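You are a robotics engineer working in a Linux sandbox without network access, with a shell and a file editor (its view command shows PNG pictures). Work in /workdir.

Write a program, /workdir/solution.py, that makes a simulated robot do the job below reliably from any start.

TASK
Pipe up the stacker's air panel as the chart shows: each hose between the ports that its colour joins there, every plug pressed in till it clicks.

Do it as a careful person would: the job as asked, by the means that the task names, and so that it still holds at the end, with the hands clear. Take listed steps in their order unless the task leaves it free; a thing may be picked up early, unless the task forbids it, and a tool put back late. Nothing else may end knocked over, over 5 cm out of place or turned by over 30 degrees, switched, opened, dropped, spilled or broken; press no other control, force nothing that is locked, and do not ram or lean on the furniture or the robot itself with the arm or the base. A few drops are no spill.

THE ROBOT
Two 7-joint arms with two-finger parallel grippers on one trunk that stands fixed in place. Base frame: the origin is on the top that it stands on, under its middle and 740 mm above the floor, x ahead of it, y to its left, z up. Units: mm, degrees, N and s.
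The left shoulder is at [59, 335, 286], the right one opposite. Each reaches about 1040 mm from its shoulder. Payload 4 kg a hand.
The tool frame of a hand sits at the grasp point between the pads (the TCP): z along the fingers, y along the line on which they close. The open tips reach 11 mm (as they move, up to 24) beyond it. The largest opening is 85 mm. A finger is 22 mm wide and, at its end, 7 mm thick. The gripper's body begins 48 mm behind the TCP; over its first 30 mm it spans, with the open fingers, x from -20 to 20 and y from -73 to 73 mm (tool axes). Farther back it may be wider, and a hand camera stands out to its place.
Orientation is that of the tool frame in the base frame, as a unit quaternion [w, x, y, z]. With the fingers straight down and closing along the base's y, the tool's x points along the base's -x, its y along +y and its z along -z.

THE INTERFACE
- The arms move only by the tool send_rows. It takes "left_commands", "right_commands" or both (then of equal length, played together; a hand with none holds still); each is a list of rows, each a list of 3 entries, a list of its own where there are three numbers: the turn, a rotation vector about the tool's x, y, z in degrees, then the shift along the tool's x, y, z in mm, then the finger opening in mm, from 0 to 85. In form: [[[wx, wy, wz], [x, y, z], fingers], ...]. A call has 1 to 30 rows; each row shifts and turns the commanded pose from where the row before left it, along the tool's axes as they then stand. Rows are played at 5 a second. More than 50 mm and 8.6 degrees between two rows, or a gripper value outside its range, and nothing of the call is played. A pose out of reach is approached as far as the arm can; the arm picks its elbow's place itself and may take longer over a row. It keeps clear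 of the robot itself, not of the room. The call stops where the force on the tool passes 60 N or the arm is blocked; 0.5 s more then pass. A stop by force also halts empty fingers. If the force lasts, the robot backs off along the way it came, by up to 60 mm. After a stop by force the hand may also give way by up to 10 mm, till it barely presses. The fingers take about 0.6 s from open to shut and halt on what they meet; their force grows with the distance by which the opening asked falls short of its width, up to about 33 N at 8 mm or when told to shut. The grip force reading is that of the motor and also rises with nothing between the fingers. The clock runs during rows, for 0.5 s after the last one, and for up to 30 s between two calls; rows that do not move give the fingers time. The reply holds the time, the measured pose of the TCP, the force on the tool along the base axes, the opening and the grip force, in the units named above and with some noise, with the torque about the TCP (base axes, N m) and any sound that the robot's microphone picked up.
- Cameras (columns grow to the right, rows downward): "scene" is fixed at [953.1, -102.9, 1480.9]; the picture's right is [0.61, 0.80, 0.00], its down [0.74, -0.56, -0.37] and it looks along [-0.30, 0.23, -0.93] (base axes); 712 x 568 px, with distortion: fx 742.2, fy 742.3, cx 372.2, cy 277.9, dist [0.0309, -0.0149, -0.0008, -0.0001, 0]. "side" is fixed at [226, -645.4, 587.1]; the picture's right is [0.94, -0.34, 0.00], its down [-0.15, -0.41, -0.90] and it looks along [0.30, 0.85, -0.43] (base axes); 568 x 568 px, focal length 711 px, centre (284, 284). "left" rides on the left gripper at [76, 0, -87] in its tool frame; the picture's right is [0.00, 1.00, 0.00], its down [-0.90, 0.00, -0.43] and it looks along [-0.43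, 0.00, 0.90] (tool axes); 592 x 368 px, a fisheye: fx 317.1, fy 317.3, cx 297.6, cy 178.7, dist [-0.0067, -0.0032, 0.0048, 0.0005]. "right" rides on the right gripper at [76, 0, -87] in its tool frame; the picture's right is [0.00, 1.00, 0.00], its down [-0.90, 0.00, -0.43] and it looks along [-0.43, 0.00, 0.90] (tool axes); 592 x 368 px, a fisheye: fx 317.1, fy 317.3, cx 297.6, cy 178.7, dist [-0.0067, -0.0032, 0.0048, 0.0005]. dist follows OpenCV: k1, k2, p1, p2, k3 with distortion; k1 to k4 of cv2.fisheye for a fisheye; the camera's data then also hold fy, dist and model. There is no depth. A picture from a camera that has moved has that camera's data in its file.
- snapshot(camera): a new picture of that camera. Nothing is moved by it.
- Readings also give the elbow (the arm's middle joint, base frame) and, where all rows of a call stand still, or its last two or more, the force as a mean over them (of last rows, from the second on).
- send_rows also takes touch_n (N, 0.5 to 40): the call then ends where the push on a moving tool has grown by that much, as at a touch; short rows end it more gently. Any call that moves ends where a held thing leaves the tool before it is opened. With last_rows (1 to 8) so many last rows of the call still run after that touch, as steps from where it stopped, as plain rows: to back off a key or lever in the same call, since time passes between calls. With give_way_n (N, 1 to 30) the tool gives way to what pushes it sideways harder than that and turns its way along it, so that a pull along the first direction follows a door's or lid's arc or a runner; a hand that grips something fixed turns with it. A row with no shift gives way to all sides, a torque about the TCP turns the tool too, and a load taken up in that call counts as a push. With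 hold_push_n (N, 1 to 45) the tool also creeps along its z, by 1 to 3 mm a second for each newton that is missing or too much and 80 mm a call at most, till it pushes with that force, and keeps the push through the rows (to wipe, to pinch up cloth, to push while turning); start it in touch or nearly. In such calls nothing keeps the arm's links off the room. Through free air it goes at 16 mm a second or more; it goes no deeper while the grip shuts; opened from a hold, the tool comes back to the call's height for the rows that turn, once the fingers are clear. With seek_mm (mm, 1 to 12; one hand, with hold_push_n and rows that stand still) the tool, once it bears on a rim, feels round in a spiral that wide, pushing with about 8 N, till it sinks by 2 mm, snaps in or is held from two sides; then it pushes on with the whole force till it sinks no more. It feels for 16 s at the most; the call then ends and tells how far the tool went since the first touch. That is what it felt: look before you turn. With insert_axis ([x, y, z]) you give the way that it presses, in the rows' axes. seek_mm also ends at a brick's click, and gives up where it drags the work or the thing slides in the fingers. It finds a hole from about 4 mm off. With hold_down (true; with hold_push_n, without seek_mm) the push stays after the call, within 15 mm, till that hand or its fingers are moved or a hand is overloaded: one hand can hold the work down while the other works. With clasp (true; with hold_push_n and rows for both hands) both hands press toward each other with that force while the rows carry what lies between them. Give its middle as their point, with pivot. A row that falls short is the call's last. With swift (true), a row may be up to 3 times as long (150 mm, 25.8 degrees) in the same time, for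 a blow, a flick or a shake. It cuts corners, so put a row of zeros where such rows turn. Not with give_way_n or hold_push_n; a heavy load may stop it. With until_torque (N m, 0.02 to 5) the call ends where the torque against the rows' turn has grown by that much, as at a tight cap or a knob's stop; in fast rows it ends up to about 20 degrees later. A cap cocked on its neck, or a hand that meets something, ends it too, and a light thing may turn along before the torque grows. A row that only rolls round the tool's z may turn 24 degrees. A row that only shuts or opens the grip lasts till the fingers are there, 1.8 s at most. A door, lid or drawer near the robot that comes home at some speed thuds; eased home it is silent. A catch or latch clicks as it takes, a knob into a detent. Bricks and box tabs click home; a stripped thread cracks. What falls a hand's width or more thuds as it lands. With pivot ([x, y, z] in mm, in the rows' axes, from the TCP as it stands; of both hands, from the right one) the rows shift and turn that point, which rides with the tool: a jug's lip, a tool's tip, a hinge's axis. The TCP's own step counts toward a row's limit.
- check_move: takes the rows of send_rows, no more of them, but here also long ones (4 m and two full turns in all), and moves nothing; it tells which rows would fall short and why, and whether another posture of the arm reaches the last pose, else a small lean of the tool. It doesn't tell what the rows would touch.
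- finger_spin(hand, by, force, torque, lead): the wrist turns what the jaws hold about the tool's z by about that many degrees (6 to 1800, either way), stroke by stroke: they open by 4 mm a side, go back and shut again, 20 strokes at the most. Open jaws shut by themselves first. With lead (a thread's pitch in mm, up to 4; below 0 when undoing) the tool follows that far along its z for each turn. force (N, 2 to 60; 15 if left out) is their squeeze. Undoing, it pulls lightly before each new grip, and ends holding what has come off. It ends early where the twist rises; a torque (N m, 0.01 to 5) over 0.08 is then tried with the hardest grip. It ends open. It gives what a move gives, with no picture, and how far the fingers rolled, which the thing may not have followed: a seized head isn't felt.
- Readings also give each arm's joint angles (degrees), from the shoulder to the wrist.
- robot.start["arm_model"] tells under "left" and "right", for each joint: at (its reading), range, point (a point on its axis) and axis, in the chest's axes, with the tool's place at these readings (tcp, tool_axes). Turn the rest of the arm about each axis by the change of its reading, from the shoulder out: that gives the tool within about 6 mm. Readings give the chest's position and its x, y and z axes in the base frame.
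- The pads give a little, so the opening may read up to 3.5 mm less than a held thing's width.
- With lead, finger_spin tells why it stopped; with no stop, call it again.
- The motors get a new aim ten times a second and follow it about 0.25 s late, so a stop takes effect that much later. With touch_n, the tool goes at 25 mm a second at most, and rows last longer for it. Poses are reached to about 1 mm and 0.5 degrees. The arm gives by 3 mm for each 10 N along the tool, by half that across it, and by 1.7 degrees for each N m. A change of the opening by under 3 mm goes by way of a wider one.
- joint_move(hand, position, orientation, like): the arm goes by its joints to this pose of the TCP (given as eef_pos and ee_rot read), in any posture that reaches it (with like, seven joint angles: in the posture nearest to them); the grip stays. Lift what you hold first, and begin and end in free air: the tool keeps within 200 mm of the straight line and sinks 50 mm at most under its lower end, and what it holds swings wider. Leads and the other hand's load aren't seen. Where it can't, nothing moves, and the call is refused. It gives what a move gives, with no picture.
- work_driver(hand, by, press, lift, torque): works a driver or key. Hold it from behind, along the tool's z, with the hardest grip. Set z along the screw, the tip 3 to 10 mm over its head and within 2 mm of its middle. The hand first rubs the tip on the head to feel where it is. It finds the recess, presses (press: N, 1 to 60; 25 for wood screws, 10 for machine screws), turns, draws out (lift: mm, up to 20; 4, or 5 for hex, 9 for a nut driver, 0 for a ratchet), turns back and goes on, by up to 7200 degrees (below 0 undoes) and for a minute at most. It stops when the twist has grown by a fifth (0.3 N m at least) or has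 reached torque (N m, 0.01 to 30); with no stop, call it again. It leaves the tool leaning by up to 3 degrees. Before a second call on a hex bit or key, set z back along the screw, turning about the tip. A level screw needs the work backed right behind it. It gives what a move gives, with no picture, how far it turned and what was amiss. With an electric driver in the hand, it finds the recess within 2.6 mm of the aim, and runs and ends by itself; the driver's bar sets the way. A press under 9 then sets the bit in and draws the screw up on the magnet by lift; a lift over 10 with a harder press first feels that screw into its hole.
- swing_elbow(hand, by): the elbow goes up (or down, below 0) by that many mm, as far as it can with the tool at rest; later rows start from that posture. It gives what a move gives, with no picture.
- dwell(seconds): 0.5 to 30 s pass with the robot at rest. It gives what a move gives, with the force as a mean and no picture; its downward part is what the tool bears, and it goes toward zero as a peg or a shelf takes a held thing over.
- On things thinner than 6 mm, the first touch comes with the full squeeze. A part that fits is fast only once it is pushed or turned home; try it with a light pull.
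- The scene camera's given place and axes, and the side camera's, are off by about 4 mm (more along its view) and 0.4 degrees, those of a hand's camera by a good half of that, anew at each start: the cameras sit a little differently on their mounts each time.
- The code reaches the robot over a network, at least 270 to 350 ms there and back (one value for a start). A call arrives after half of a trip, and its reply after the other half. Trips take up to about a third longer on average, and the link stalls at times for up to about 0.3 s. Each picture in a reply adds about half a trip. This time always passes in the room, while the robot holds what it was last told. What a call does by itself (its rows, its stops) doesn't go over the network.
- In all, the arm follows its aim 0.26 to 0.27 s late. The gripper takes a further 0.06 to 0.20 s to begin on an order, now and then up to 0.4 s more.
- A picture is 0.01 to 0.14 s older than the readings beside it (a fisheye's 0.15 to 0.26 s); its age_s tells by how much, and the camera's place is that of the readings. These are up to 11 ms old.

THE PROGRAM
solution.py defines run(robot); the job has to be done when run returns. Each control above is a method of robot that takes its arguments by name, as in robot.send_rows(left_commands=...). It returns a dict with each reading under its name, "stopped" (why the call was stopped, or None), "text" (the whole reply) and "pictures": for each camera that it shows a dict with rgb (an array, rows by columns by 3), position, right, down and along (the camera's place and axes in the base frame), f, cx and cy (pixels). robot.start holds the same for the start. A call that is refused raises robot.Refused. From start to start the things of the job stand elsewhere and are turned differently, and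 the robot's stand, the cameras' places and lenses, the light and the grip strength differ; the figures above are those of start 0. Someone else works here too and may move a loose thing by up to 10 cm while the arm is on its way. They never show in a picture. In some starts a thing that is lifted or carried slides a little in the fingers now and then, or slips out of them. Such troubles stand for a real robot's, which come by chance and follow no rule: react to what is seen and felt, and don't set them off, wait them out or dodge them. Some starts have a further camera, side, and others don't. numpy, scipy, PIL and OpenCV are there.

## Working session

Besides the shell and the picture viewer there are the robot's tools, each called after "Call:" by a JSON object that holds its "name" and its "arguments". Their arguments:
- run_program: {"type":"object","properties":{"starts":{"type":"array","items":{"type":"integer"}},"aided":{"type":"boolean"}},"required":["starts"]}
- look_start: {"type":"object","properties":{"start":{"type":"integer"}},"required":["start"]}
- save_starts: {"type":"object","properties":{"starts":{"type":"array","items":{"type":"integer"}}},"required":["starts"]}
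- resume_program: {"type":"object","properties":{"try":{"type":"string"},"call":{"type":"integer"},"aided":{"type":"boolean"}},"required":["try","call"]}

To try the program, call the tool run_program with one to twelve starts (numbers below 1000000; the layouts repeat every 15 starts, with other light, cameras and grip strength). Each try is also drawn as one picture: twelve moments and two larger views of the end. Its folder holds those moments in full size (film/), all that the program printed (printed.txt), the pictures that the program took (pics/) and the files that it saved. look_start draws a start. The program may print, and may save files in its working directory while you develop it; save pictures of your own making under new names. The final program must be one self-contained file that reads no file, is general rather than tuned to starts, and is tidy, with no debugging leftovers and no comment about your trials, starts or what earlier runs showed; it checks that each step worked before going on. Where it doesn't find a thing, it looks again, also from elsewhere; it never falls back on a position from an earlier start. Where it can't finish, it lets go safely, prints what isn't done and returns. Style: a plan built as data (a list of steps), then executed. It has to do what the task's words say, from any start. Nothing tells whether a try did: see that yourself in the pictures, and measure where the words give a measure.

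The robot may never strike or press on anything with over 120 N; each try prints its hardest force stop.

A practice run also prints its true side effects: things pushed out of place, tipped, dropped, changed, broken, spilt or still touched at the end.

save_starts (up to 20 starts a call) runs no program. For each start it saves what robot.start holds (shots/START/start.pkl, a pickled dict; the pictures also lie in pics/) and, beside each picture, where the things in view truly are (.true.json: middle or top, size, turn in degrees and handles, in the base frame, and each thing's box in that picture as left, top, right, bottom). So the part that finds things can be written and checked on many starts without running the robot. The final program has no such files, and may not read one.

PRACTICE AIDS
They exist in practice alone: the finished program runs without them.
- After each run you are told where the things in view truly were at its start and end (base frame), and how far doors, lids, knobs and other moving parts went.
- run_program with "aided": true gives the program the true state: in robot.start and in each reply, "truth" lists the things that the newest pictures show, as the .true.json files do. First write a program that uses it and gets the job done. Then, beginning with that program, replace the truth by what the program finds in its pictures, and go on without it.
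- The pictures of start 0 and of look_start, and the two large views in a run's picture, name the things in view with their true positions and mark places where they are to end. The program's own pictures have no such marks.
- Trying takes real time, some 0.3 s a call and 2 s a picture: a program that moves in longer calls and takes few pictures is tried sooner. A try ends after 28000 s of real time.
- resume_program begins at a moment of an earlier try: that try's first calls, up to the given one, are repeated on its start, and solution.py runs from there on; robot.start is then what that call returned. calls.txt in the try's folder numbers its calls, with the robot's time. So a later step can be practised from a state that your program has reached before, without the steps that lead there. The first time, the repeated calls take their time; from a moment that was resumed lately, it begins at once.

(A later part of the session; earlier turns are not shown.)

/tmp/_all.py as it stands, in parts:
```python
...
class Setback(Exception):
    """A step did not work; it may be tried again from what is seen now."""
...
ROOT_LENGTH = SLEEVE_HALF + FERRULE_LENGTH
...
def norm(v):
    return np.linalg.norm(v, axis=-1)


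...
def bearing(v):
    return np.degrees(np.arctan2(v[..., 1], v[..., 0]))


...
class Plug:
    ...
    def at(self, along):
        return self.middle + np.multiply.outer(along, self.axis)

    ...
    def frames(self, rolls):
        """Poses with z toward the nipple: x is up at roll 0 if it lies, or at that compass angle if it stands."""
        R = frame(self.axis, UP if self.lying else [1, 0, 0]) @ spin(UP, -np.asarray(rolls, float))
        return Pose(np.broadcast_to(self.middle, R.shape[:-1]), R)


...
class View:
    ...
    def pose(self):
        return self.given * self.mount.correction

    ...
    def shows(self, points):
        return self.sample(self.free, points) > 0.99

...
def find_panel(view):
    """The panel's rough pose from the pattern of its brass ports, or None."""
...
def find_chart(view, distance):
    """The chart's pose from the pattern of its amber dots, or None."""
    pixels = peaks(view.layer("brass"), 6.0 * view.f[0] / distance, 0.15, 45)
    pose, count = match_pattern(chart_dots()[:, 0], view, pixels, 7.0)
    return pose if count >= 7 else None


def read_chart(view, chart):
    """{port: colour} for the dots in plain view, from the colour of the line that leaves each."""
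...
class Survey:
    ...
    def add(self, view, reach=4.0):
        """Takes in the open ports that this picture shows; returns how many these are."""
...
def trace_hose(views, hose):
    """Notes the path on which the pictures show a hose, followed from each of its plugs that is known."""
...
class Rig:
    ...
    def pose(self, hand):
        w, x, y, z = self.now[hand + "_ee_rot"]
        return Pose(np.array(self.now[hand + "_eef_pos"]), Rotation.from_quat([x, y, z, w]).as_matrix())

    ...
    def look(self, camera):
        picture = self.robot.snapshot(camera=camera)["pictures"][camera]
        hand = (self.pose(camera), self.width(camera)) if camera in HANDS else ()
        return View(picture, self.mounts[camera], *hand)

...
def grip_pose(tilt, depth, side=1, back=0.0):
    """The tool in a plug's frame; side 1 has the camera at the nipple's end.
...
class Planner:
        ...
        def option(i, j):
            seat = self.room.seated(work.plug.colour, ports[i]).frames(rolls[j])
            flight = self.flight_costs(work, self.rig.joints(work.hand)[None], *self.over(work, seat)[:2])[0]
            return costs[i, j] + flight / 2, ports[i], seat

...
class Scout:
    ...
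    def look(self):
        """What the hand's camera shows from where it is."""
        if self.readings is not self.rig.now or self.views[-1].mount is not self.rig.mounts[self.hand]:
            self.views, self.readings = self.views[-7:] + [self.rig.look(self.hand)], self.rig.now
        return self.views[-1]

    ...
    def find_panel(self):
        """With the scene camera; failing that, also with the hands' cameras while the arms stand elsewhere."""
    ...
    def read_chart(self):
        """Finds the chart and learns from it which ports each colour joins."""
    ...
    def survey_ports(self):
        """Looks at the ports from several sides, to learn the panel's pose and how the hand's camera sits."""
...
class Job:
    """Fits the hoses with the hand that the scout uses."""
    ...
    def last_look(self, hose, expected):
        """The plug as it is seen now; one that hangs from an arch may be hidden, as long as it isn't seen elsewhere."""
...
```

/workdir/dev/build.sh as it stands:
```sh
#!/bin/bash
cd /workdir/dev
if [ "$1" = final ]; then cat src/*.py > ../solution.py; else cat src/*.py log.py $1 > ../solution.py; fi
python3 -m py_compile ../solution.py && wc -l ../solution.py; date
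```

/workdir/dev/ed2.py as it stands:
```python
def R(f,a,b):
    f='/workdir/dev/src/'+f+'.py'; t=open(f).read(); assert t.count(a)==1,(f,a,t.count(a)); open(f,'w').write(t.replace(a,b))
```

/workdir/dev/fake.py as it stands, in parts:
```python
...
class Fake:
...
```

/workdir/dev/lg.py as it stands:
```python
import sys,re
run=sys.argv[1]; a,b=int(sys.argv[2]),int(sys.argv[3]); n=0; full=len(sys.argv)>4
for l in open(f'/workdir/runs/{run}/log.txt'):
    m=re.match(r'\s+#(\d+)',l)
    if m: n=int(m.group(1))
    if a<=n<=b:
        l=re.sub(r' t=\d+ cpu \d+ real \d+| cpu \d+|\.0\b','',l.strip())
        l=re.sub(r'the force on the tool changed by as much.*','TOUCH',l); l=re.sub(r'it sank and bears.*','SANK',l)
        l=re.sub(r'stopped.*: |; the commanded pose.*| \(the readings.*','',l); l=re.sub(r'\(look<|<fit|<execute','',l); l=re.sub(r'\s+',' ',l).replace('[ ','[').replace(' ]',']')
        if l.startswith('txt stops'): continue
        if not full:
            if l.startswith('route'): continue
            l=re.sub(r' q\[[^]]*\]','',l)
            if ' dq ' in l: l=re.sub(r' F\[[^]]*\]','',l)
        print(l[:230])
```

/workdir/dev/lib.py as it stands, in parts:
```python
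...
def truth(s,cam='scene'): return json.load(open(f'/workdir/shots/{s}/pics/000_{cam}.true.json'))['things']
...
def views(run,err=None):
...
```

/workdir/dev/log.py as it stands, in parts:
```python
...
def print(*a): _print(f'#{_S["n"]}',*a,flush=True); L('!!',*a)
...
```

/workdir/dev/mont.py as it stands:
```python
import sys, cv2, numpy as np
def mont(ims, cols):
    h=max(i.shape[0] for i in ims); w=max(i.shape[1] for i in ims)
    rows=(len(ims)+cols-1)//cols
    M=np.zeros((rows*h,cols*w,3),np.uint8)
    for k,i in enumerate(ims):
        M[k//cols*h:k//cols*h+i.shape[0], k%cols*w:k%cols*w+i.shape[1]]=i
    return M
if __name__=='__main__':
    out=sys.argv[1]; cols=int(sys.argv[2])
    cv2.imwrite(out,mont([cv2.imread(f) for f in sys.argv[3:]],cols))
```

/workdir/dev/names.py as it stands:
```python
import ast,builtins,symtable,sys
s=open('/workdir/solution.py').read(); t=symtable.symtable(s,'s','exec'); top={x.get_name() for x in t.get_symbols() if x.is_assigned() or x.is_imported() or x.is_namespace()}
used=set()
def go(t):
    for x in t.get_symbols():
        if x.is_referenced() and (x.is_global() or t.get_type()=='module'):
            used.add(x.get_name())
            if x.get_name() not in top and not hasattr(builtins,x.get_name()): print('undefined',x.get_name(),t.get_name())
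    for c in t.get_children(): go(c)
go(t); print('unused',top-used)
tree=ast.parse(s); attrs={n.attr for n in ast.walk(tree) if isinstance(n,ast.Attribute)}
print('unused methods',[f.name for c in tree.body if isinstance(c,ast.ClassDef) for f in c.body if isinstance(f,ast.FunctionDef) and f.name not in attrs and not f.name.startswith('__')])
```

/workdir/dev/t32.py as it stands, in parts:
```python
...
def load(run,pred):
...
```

```bash
cd /workdir/dev; grep -n "def shows" -A12 src/40_view.py; grep -n "__len__\|__bool__\|__getitem__" src/*.py; grep -n "^BACKS" src/*.py; grep -n "def trace_hose" -A32 src/57_trace.py
```

```text
89:    def shows(self, points):
90-        return self.sample(self.free, points) > 0.99
91-
92-    def sample(self, layer, points):
93-        """The layer's values at the places where these points show."""
94-        return values_at(layer, self.project(points))
95-
96-    def pixel_size(self, points):
97-        """How many mm a pixel spans at these points."""
98-        return norm(points - self.given.p) / self.f[0]
99-
100-    def layer(self, colour):
101-        """How much each pixel looks like this colour, from 0 to 1."""
src/10_geom.py:79:    def __getitem__(self, i):
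src/70_plan.py:10:BACKS = (0, 18, 45, 75, 105)          # how far behind a plug its hose may be held to move it
37:def trace_hose(views, hose):
38-    """Notes the path on which the pictures show a hose, followed from each of its plugs that is known."""
39-    if len(hose.plugs) == 2:
40-        usual = evenly(usual_curve(*hose.plugs), STRIDES + 1)
41-        (near, forth, gains), (far, back, more) = (
42-            feel_along(views, plug, way[1:STRIDES // 2 + 1], 0.8, not hose.seated)
43-            for plug, way in zip(hose.plugs, [usual, usual[::-1]]))
44-        gaps = far[:, -1] - near[:, None, -1]
45-        scores = gains[:, None] + more - norm(gaps) / 5 - 1.5 * (1 + forth @ back.T)
46-        i, j = np.unravel_index(scores.argmax(), scores.shape)
47-        shares = np.linspace(0, 1, STRIDES // 2 + 1)[:, None] ** 3 / 2
48-        hose.path = evenly(np.vstack([near[i] + shares * gaps[i, j], (far[j] - shares * gaps[i, j])[-2::-1]]))
49-    elif hose.loose:
50-        hose.path = evenly(feel_along(views, hose.loose[0], np.zeros((STRIDES, 3)), 0, True)[0][0])
51-
52-
53-def crossings(views, hose, others):
54-    """Where the pictures show a hose cut in two by one of these that lies on it, as pairs of a colour and a place."""
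55-    if hose.traced is None:
56-        return []
57-    points, found = evenly(hose.traced, 300), []
58-    strip = points[:, None] + np.arange(-8, 9)[:, None] * unit(np.cross(np.gradient(points, axis=0), UP))[:, None]
59-    sharpness = np.array([view.shows(strip).all(1) / view.pixel_size(points) for view in views])
60-
61-    def along(colour):
62-        samples = np.array([view.sample(view.layer(colour), strip) for view in views])
63-        return samples[sharpness.argmax(0), np.arange(len(points))]
64-
65-    whole = np.zeros(len(points), bool)
66-    own = (along(hose.colour) > 0.45) | (sharpness.max(0) == 0)[:, None]
67-    for _, first, _, length, _ in cv2.connectedComponentsWithStats(own.astype(np.uint8), connectivity=4)[2][1:]:
68-        whole[first + 9 * (first > 0):max(0, first + length - 9 * (first + length < len(points)))] = True
69-    for other in others:
```

```bash
cd /workdir/dev; export OMP_NUM_THREADS=1 OPENBLAS_NUM_THREADS=1
cat > e23.py <<'EOF'
from ed2 import R
R('75_watch', '''        self.scene_panel = None  # where the scene camera puts the panel
''', '''        self.scene_panel = None  # where the scene camera puts the panel
        self.chart_sight = None  # the picture in which the chart was found, and from how far
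''')
R('75_watch', '''            chart = find_chart(view, norm(view.pose.p - target))
            if chart is not None:
                room.chart = chart
''', '''            sight = view, norm(view.pose.p - target)
            chart = find_chart(*sight)
            if chart is not None:
                room.chart, self.chart_sight = chart, sight
''')
R('75_watch', '''            raise Setback("the ports can't be made out")
        self.surveyed.add(self.hand)
''', '''            raise Setback("the ports can't be made out")
        self.surveyed.add(self.hand)
        self.room.chart = find_chart(*self.chart_sight) or self.room.chart
''')
R('75_watch', '''        """Looks at the ports from several sides, to learn the panel's pose and how the hand's camera sits."""''',
 '''        """Looks at the ports from several sides, to learn how the hand's camera sits and where panel and chart are."""''')
R('20_arm', 'ROOT_RADIUS = 52.0', 'ROOT_RADIUS = 53.0')
R('70_plan', '''            starts, grips = straight.frames(roll), grip_pose(tilt, np.full(len(tilt), depth), side, back)
''', '''            clear = back + 12 * (0 < back < ROOT_LENGTH) * (tilt > 50)  # steep pads would wedge on the sleeve's shoulder
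            starts, grips = straight.frames(roll), grip_pose(tilt, np.full(len(tilt), depth), side, clear)
''')
R('80_job', '''        plug = option.plug if option.plug.port else self.last_look(hose, option.plug)
        if option.back > ROOT_LENGTH:
            trace_hose(self.scout.views[-6:], hose)
''', '''        plug, by_hose = option.plug, option.back > ROOT_LENGTH
        if not plug.port and (not by_hose or self.scout.look().shows(plug.at(np.array([-15, 15]))).all()):
            plug = self.last_look(hose, plug)
        if by_hose:
            trace_hose(self.scout.views[-6:], hose)
''')
EOF
python3 e23.py; ./build.sh; python3 names.py; awk 'length>120' src/*.py; nproc
(time python3 t70.py 0 > o0.txt 2>&1) 2>&1 | grep real &
(time python3 t70.py 11 > o11.txt 2>&1) 2>&1 | grep real &
wait; tail -12 o0.txt; tail -12 o11.txt
```

```text
3161 ../solution.py
unused {'traceback'}
unused methods []
            clear = back + 12 * (0 < back < ROOT_LENGTH) * (tilt > 50)  # steep pads would wedge on the sleeve's shoulder
1
real	1m48.961s
real	2m1.983s
0 cpu 118 sim 576 [] blaSl 43 T59 | bla+l 28 T90 | redSl 33 T59 | red+l 15 T90 | red+l 8 | bla+l 14 | yel+l 13 T0 | yel+l 2 | gre+l 23 T59 | gre+l 16 | blu+l 9 T90 | blu+l 3
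11 cpu 105 sim 538 [] blaSl b18 32 T59 | bla+l 9 T27 | redSl 36 T59 | red+l 22 T59 | red+l 9 | bla+l 13 | yel+l 11 T90 | yel+l 2 | gre+l 29 T90 | gre+l 17 | blu+l 9 T90 | blu+l 3
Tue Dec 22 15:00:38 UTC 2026
```

```bash
cd /workdir/dev; export OMP_NUM_THREADS=1 OPENBLAS_NUM_THREADS=1
python3 - <<'EOF'
from ed2 import R
R('70_plan', "  # steep pads would wedge on the sleeve's shoulder", "  # steep pads would wedge on the sleeve")
EOF
awk 'length>120' src/*.py; cat t60.py | head -60; cat fake.py | head -60; cat src/60_rig.py
```

```text
from t32 import *
from fake import Fake
def job_at(run,n):
    V=load(run,lambda d:d['n']==n); v=V[0]; s=int(run.split('start')[1])
    f=Fake(s%15); f.start={**f.start,**v.now}; f.now=f.start
    j=Job(f); r=room_of(v); j.room.panel,j.room.chart,j.room.hoses=r.panel,r.chart,r.hoses
    for c,p in dict(blue=['AIR','P'],green=['A','OUT'],yellow=['B','IN'],red=['C','DOWN'],black=['D','UP']).items(): j.room.hoses[c].ports=p
    room=j.room
    room.claim(room.panel.points([(x, y, 0) for x in PANEL_BLOCKS[0, :2] for y in PANEL_BLOCKS[0, 2:4]]))
    room.claim(room.chart.points([[-CHART_HALF_WIDTH, 0, 0], [CHART_HALF_WIDTH, 0, 0]]))
    for h in room.hoses.values():
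        if len(h.plugs)==2: room.claim(h.beads()[:,:3])
    return j,v
if __name__=='__main__':
  for run,n in [('013_start30',35),('013_start30',50),('013_start30',67)]:
    j,v=job_at(run,n); P=j.planner; hose=j.room.hoses['black']; P.pauses={'black':('D','red')}
    print(n,[(p.middle,p.axis,round(p.match,2)) for p in hose.plugs])
    j.pilot.take_stock(carried='black'); pr=P.outlook(hose); picks,ch=P.pick_costs(hose); se=P.seating_costs(pr)
    print(' picks',picks[:,0]); print(' seat',se.min((0,4))[:,0])
    for plug in hose.plugs:
        tools=plug.frames(0*TILTS)*grip_pose(TILTS,7.0)
        print('  hard',P.hard_cost(tools),'reach',P.reach_costs(tools)[0],'spare',j.rig.arms['left'].spare(tools),'side',hose.side(plug))
    o=P.first_plug(hose,False); print(' ->',o and o.cost)
# kinematic stand-in for the robot, to try the planning offline
from lib import *
class Fake:
    class Refused(Exception): pass
    def __init__(s,k):
        s.start=start(k); s.now=dict(s.start); s.t=0
        chest=Pose(np.array(s.start['chest position']),np.array(s.start['chest axes']).T)
        s.arms={h:Arm(s.start['arm_model'][h],chest) for h in HANDS}
    def _set(s,h,q):
        T=s.arms[h].chain(q)[2]; x,y,z,w=Rotation.from_matrix(T.R).as_quat()
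        s.now={**s.now,h+'_joint angles':list(q),h+'_eef_pos':list(T.p),h+'_ee_rot':[w,x,y,z],'time':s.t,'stopped':None}; return s.now
    def joint_move(s,hand,position,orientation,like):
        s.t+=1.3+np.abs(np.array(like)-s.now[hand+'_joint angles']).max()/19; return s._set(hand,np.array(like))
    def send_rows(s,**k):
        h='left' if 'left_commands' in k else 'right'; q=np.array(s.now[h+'_joint angles']); T=s.arms[h].chain(q)[2]
        for w,d,g in k[h+'_commands']:
            T=T*Pose(np.array(d,float),turn(w)); q,ok=s.arms[h].follow(q,T); s.t+=.2
            if not ok or s.arms[h].margin(q)<0: print('      !! short',q)
        s.t+=.9; s.now={**s.now,h+'_grip_width':g if g>0 else 16}
        return s._set(h,q)
    def snapshot(s,camera): return {'pictures':{camera:s.start['pictures'][camera]}}
# ---------------------------------------------------------------- driving the robot

NARROW_OPENING, OPENING, WIDE_OPENING = 23.0, 32.0, 48.0
MISHAPS = ("leant", "thud", "pop")  # words with which the robot tells of them


class Rig:
    """The robot's controls and its latest readings."""

    def __init__(self, robot):
        self.robot, self.now = robot, robot.start
        chest = Pose(np.array(self.now["chest position"]), np.array(self.now["chest axes"]).T)
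        self.arms = {hand: Arm(self.now["arm_model"][hand], chest) for hand in HANDS}
        self.mounts = {hand: Mount([2.5, 2.5, 4.0, 0.3, 0.3, 0.3]) for hand in HANDS}
        self.mounts["scene"] = Mount([6.0] * 3 + [0.5] * 3)
        self.opening = {hand: 85.0 for hand in HANDS}
        self.home = {hand: self.pose(hand) for hand in HANDS}
        self.snaps = self.pops = 0  # how often a plug was heard to latch, and to be pulled out

    def call(self, control, **arguments):
        try:
            self.now = getattr(self.robot, control)(**arguments)
        except self.robot.Refused as refusal:
            raise Refusal(f"{control} was refused: {refusal}") from refusal
        heard = str(self.now.get("heard", ""))
        self.snaps += "snap" in heard or "click" in heard
        self.pops += heard.count("pop")
        for remark in self.now["text"].splitlines():
            if any(word in remark for word in MISHAPS):
                print(f"Mishap: {remark}")
        return self.now["stopped"]

    def pose(self, hand):
        w, x, y, z = self.now[hand + "_ee_rot"]
        return Pose(np.array(self.now[hand + "_eef_pos"]), Rotation.from_quat([x, y, z, w]).as_matrix())

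    def joints(self, hand):
        return np.array(self.now[hand + "_joint angles"])

    def width(self, hand):
        return self.now[hand + "_grip_width"]

    def force(self, hand):
        return np.array(self.now.get(hand + "_mean force", self.now[hand + "_contact_force"]))

    def weigh(self, hand):
        """The weight that hangs from the fingers."""
        loads = []
        for _ in range(8):
            self.call("dwell", seconds=0.5)
            loads.append(-self.force(hand)[2])
        return np.mean(loads)

    def look(self, camera):
        picture = self.robot.snapshot(camera=camera)["pictures"][camera]
        hand = (self.pose(camera), self.width(camera)) if camera in HANDS else ()
        return View(picture, self.mounts[camera], *hand)

    def move(self, hand, *goals, mm=25.0, degrees=6.0, opening=None, **options):
        """Takes the tool straight from goal to goal; returns why it was stopped, or None."""
        if opening is not None:
            self.opening[hand] = float(opening)
        way = steps_through([self.pose(hand), *goals], mm, degrees)
        steps = way[:-1].inverse() * way[1:]
        rows = [[w.tolist(), s.tolist(), self.opening[hand]] for w, s in zip(turn_of(steps.R), steps.p)]
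        for first in range(0, len(rows), 30):
            stopped = self.call("send_rows", **{hand + "_commands": rows[first:first + 30]}, **options)
            if stopped:
                return stopped
        return "it fell short" if norm(self.pose(hand).p - goals[-1].p) > 12 else None

    def stay(self, hand, rows=1, opening=None, shift=(0, 0, 0), **options):
        """Rows that leave the tool where it is but for a small shift, to work the fingers or to press."""
        if opening is not None:
            self.opening[hand] = float(opening)
        shifts = [(self.pose(hand).R.T @ shift).tolist()] + [[0, 0, 0]] * (rows - 1)
        commands = [[[0, 0, 0], s, self.opening[hand]] for s in shifts]
        return self.call("send_rows", **{hand + "_commands": commands}, **options)

    def press(self, hand, push, seek=None):
        """Presses straight down, feeling round for a hole this far or else yielding to what pushes sideways."""
        options = {"seek_mm": seek} if seek else {"shift": 0.25 * self.force(hand).clip(-10, 10) * [1, 1, 0]}
        self.stay(hand, 4, hold_push_n=push, insert_axis=(self.pose(hand).R.T @ -UP).tolist(), **options)

    def swing(self, hand, q, goal=None, halvings=2):
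        """Takes the arm by its joints to this posture, in parts or by rows if need be; tells whether it has it."""
        arm, start = self.arms[hand], self.joints(hand)
        goal = goal or arm.chain(q)[2]
        x, y, z, w = Rotation.from_matrix(goal.R).as_quat()
        try:
            stopped = self.call("joint_move", hand=hand, position=goal.p.tolist(),
                                orientation=[w, x, y, z], like=q.tolist())
        except Refusal:
            span = np.abs(q - start).max()
            if halvings and span > 25:
                return (self.swing(hand, arm.between(start, q), None, halvings - 1)
                        and self.swing(hand, q, goal, halvings - 1))
            tools = arm.chain(line(start, q, int(span / 8) + 2))[2]
            stopped = self.move(hand, *(tools[i] for i in range(1, len(tools.p) - 1)), goal)
        if stopped:
            raise Setback(f"the {hand} arm was stopped on its way: {stopped}")
        return np.abs(self.joints(hand) - q).max() < 20
```

```bash
cd /workdir/dev; export OMP_NUM_THREADS=1 OPENBLAS_NUM_THREADS=1; ./build.sh >/dev/null; sed -n 1,40p t32.py; head -20 lib.py; python3 lg.py 023_start240 0 22 | cut -c1-170
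```

```text
from lib import *
def load(run,pred):
    mounts={h:Mount([2.5]*3+[.3]*3) for h in HANDS}; mounts['scene']=Mount([6]*3+[.5]*3); out=[]
    with open(f'/workdir/runs/{run}/log.pkl','rb') as f:
        while True:
            try: d=pickle.load(f)
            except EOFError: break
            if not pred(d) and d['n']>14: continue
            d['pic']['rgb']=cv2.imdecode(d['pic']['rgb'],-1)
            c=d['cam']; n=d['now']
            hand=(Pose(np.array(n[c+'_eef_pos']),q2R(n[c+'_ee_rot'])),n[c+'_grip_width']) if c in HANDS else ()
            v=View(d['pic'],mounts[c],*hand); v.raw=d['pic']['rgb']; v.n=d['n']; v.cam=c; v.who=d['who']; v.truth=d['truth']; v.now=n; v.state=d['state']; v.run=run
            mounts[c].learn(d['err'])
            if pred(d): out.append(v)
    return out
def room_of(v):
    room=Room(); s=v.state; room.panel=Pose(*s['panel']); room.chart=s['chart'] and Pose(*s['chart'])
    for c,ps in s['hoses'].items(): room.hoses[c].plugs=[Plug(c,m,a,k,p) for m,a,k,p in ps]
    return room
RUNS=[os.path.basename(r) for r in sorted(glob.glob('/workdir/runs/012_*'))]
if __name__=='__main__':
  ims=[]
  for run in RUNS:
    out=[]
    for v in load(run,lambda d:d['who'].startswith('look<hanging')):
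        room=room_of(v); col=v.state['col']; held=(v.tool*Pose(*v.state['grip']).inverse()).p
        t=[t for t in v.truth if t['name']==col+' hose plug' and norm(t['centre']-held)>20]
        def allowed(points):
            away = points - held
            return (norm(away[:, :2]) < 150) & (away[:, 2] < -70) & (away[:, 2] > -200)
        P=spot(v,col,room,allowed); p=P[0] if P else None
        if not t: out.append(f'{v.n} no truth'); continue
        rel=t[0]['centre']-held; px=v.project(np.array(t[0]['centre'],float))
        out.append(f"{v.n}:{col[:3]} r{norm(rel[:2]):.0f} z{rel[2]:.0f} "+(f"m{p.match:.1f} daz{wrap(bearing(p.middle-held)-bearing(rel)):.0f} e{norm(p.middle-t[0]['centre']):.0f}" if p else 'NONE'))
        if p is None or p.match<.4 or norm(p.middle-t[0]['centre'])>25:
            im=v.raw.copy(); cv2.circle(im,tuple(int(x) for x in px),22,(255,0,255),1); ims.append(cv2.putText(im,f"{run[-2:]} {v.n} {col}",(4,14),0,.5,(255,0,255),1))
    print(run[-2:],' | '.join(out))
  save('m1',cv2.resize(mont(ims[:16],4),None,fx=.8,fy=.8)); print(len(ims))
import glob, pickle, json, time, sys, os
_src=''.join(open(f).read() for f in sorted(glob.glob('/workdir/dev/src/*.py')))
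open('/tmp/_all.py','w').write(_src)
exec(compile(_src,'/tmp/_all.py','exec'))
np.set_printoptions(precision=2, suppress=True, linewidth=170)
from mont import mont
def start(s): return pickle.load(open(f'/workdir/shots/{s}/start.pkl','rb'))
def truth(s,cam='scene'): return json.load(open(f'/workdir/shots/{s}/pics/000_{cam}.true.json'))['things']
def save(name,im): cv2.imwrite('/workdir/dev/'+name+'.png',np.clip(im,0,255).astype(np.uint8)[...,::-1])
def q2R(q): return Rotation.from_quat([q[1],q[2],q[3],q[0]]).as_matrix()
def readlog(run):
    out=[]
    with open(f'/workdir/runs/{run}/log.pkl','rb') as f:
        while True:
            try: d=pickle.load(f)
            except EOFError: break
            d['pic']['rgb']=cv2.imdecode(d['pic']['rgb'],-1); out.append(d)
    return out
def views(run,err=None):
    mounts={h:Mount([2.5]*3+[.3]*3) for h in HANDS}; mounts['scene']=Mount([6]*3+[.5]*3); mounts['side']=Mount([6]*3+[.5]*3)
#1 look scene (find_panel<run) true []
#2 r dq 1 p[449.3 -511.8 400.5] w85.2
#3 l dq 1 p[463.8 435.5 319.7] w85.3
#4 look left look_at<read_chart) true []
#5 l dq 0 p[330. 280.2 299.2] w85.3
#6 look left look_at<read_chart) true []
#7 l dq 3 p[313.9 291.7 340.3] w85.3
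#8 look left look_at<read_chart) true []
#9 l dq 1 p[511.7 211.4 276.9] w85.3
#10 look left look_at<survey_ports) true []
#11 l dq 3 p[494.8 330.7 158.7] w85.3
#12 look left look_at<survey_ports) true []
#13 l dq 0 p[591.9 480. 149.] w85.3
#14 look left look_at<survey_ports) true []
survey [621.7 355.5 0.] 44.90466955816941 [4.5 0.4 0. -0.1 -0.1 0.3] [3, 7, 4]
#15 look scene (scene<find_hoses<g) true []
#16 l dq 2 p[397.1 43.4 200.5] w85.3
#17 look left look_at<look_anew) true []
#18 l dq 1 p[333.4 125.2 189.7] w85.3
#19 look left look_at<look_anew) true []
hoses
blue ['[464. 77.8 8.] ax[81 58 -1] m0.95 v1f', '[436.2 116.9 8.1] ax[82 57 -2] m0.76 v1f'] under {'green'}
green ['[334. 191.4 8.1] ax[46 89 0] m0.94 v1f', '[394.6 156.3 8.] ax[58 81 0] m0.86 v1f'] under set()
yellow ['[276.6 286.4 8.] ax[26 97 -2] m0.77 v1f', '[327.3 274.1 8.] ax[23 97 -2] m0.81 v1f'] under {'green'}
red ['[758.3 492. 8.] ax[-61 -79 0] m0.94 v0', '[801.6 458.1 7.9] ax[-63 -77 0] m0.69 v1f'] under set()
black ['[716.3 602.8 8.] ax[-33 -94 0] m0.83 v1f', '[763. 589. 8.] ax[-33 -94 -1] m0.77 v1f'] under set()
order [('black', 1), ('red', 2), ('black', 2), ('green', 2), ('yellow', 2), ('blue', 2)] {'black': ('D', 'red')}
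== fit black 1
refresh
#20 l dq 4 p[723.8 549.6 69.9] w85.3
#21 look left look_at<look_anew) true []
refresh [763.1 588.9 8.1] ax[-34 -94 1] m1.20 v2f | [717.4 604.2 7.6] ax[-33 -94 2] m1.11 v2f
#22 look scene (scene<follow<locate) true []
first_plug None
staging black left cost 30.1 tilt -45 plug [264.9 65.5 8.1] x-from 25 grip [17.4 0. 6.8] back 0 top [0. 0. 260.3] -> [-116.6 -104.9 8.] dir -180
```

```bash
cd /workdir/dev; export OMP_NUM_THREADS=1 OPENBLAS_NUM_THREADS=1
cat > t96.py <<'EOF'
from lib import *
from fake import Fake
for run in ['023_start240','023_start236','023_start213','022_start207','022_start209']:
    logs=[]
    with open(f'/workdir/runs/{run}/log.pkl','rb') as f:
        while len(logs)<16:
            d=pickle.load(f); d['pic']['rgb']=cv2.imdecode(d['pic']['rgb'],-1); logs.append(d)
    s=int(run.split('start')[1]); fake=Fake(s%15); j=Job(fake); it=iter(logs)
    def snap(camera):
        d=next(it); assert d['cam']==camera; j.rig.now={**j.rig.now,**d['now']}; return {'pictures':{camera:d['pic']}}
    fake.snapshot=snap
    def aim(*a,**k): j.rig.now=dict(j.rig.now)
    j.pilot.aim=aim; j.pilot.park=lambda *a: None
    j.scout.find_panel(); j.scout.read_chart(); before=j.room.chart; j.scout.survey_ports()
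    t=[t for t in truth(s%15) if 'chart' in t['name']]
    print(run,before.p,j.room.chart.p,bearing(before.R[:,0]).round(1),bearing(j.room.chart.R[:,0]).round(1),[(x['name'],x.get('centre') or x.get('middle') or x.get('top')) for x in t])
EOF
python3 t96.py
```

```text
023_start240 [357.51 465.     0.  ] [357.22 458.85   0.  ] 47.1 46.8 [('hose chart', [289.0, 521.0, 133.0])]
023_start236 [328.63 485.63   0.  ] [326.15 487.91   0.  ] 46.1 46.0 [('hose chart', [258.0, 553.0, 133.0])]
023_start213 [ 36.27 614.23   0.  ] [ 38.65 616.26   0.  ] 87.0 87.1 []
022_start207 [450.51 518.79   0.  ] [446.63 518.25   0.  ] 46.2 45.8 [('hose chart', [378.0, 582.0, 133.0])]
022_start209 [ -8.66 601.2    0.  ] [ -6.96 603.11   0.  ] 86.1 86.2 [('hose chart', [-101.0, 610.0, 133.0])]
```

```bash
cd /workdir/dev; rm -rf src_024; cp -r src src_024; ./build.sh final; python3 names.py; cd ..; awk 'length>120' solution.py; grep -n -i "truth\|open(\|pickle\|imwrite\|trial\|earlier\|layout\|debug\|TODO\|practice" solution.py; grep -n "print(" solution.py; head -50 solution.py; cp solution.py dev/solution_024.py
```

```text
3063 ../solution.py
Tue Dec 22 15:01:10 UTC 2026
unused {'run'}
unused methods []
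416:    """These plugs without those that are about where an earlier one is."""
1404:                print(f"Mishap: {remark}")
3037:                print(f"{step.what}: {setback}")
3052:            print(f"Not done: no hose is fitted, as the robot couldn't {step.what}.")
3063:    print("Not done: " + "; ".join(undone) if undone else "All hoses are in.")
"""Pipes up the stacker's air panel as its chart shows.

The panel, the chart and the hoses are found in the pictures.  Each hose is then
fitted in two steps: one plug is picked off the bench, turned nipple down and
pressed into its port, which leaves the springy hose standing as an arch; the
plug that hangs from the arch is then taken and pressed into the other port.

Units are mm, degrees, N and s; places are in the base frame unless named otherwise.
"""
import contextlib
import functools
import itertools
from dataclasses import dataclass, field, replace

import cv2
import numpy as np
from scipy.optimize import least_squares
from scipy.spatial import ConvexHull, cKDTree
from scipy.spatial.transform import Rotation

UP = np.array([0.0, 0.0, 1.0])
HANDS = ("left", "right")
RNG = np.random.default_rng(1)


def other_hand(hand):
    return HANDS[hand == "left"]


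class Setback(Exception):
    """A step did not work; it may be tried again from what is seen now."""


class Unreachable(Setback):
    """An arm has no way to where it should go."""


class Stuck(Setback):
    """Trying again at once would not help."""


class Refusal(Setback):
    """The robot refused a call, and nothing moved."""


# ---------------------------------------------------------------- the things of the job

# The panel's frame lies on the bench under port B: x runs along the valve row from
# P to D and y from that row toward the cylinders.  A port is given by its mouth.
PORTS = {
```

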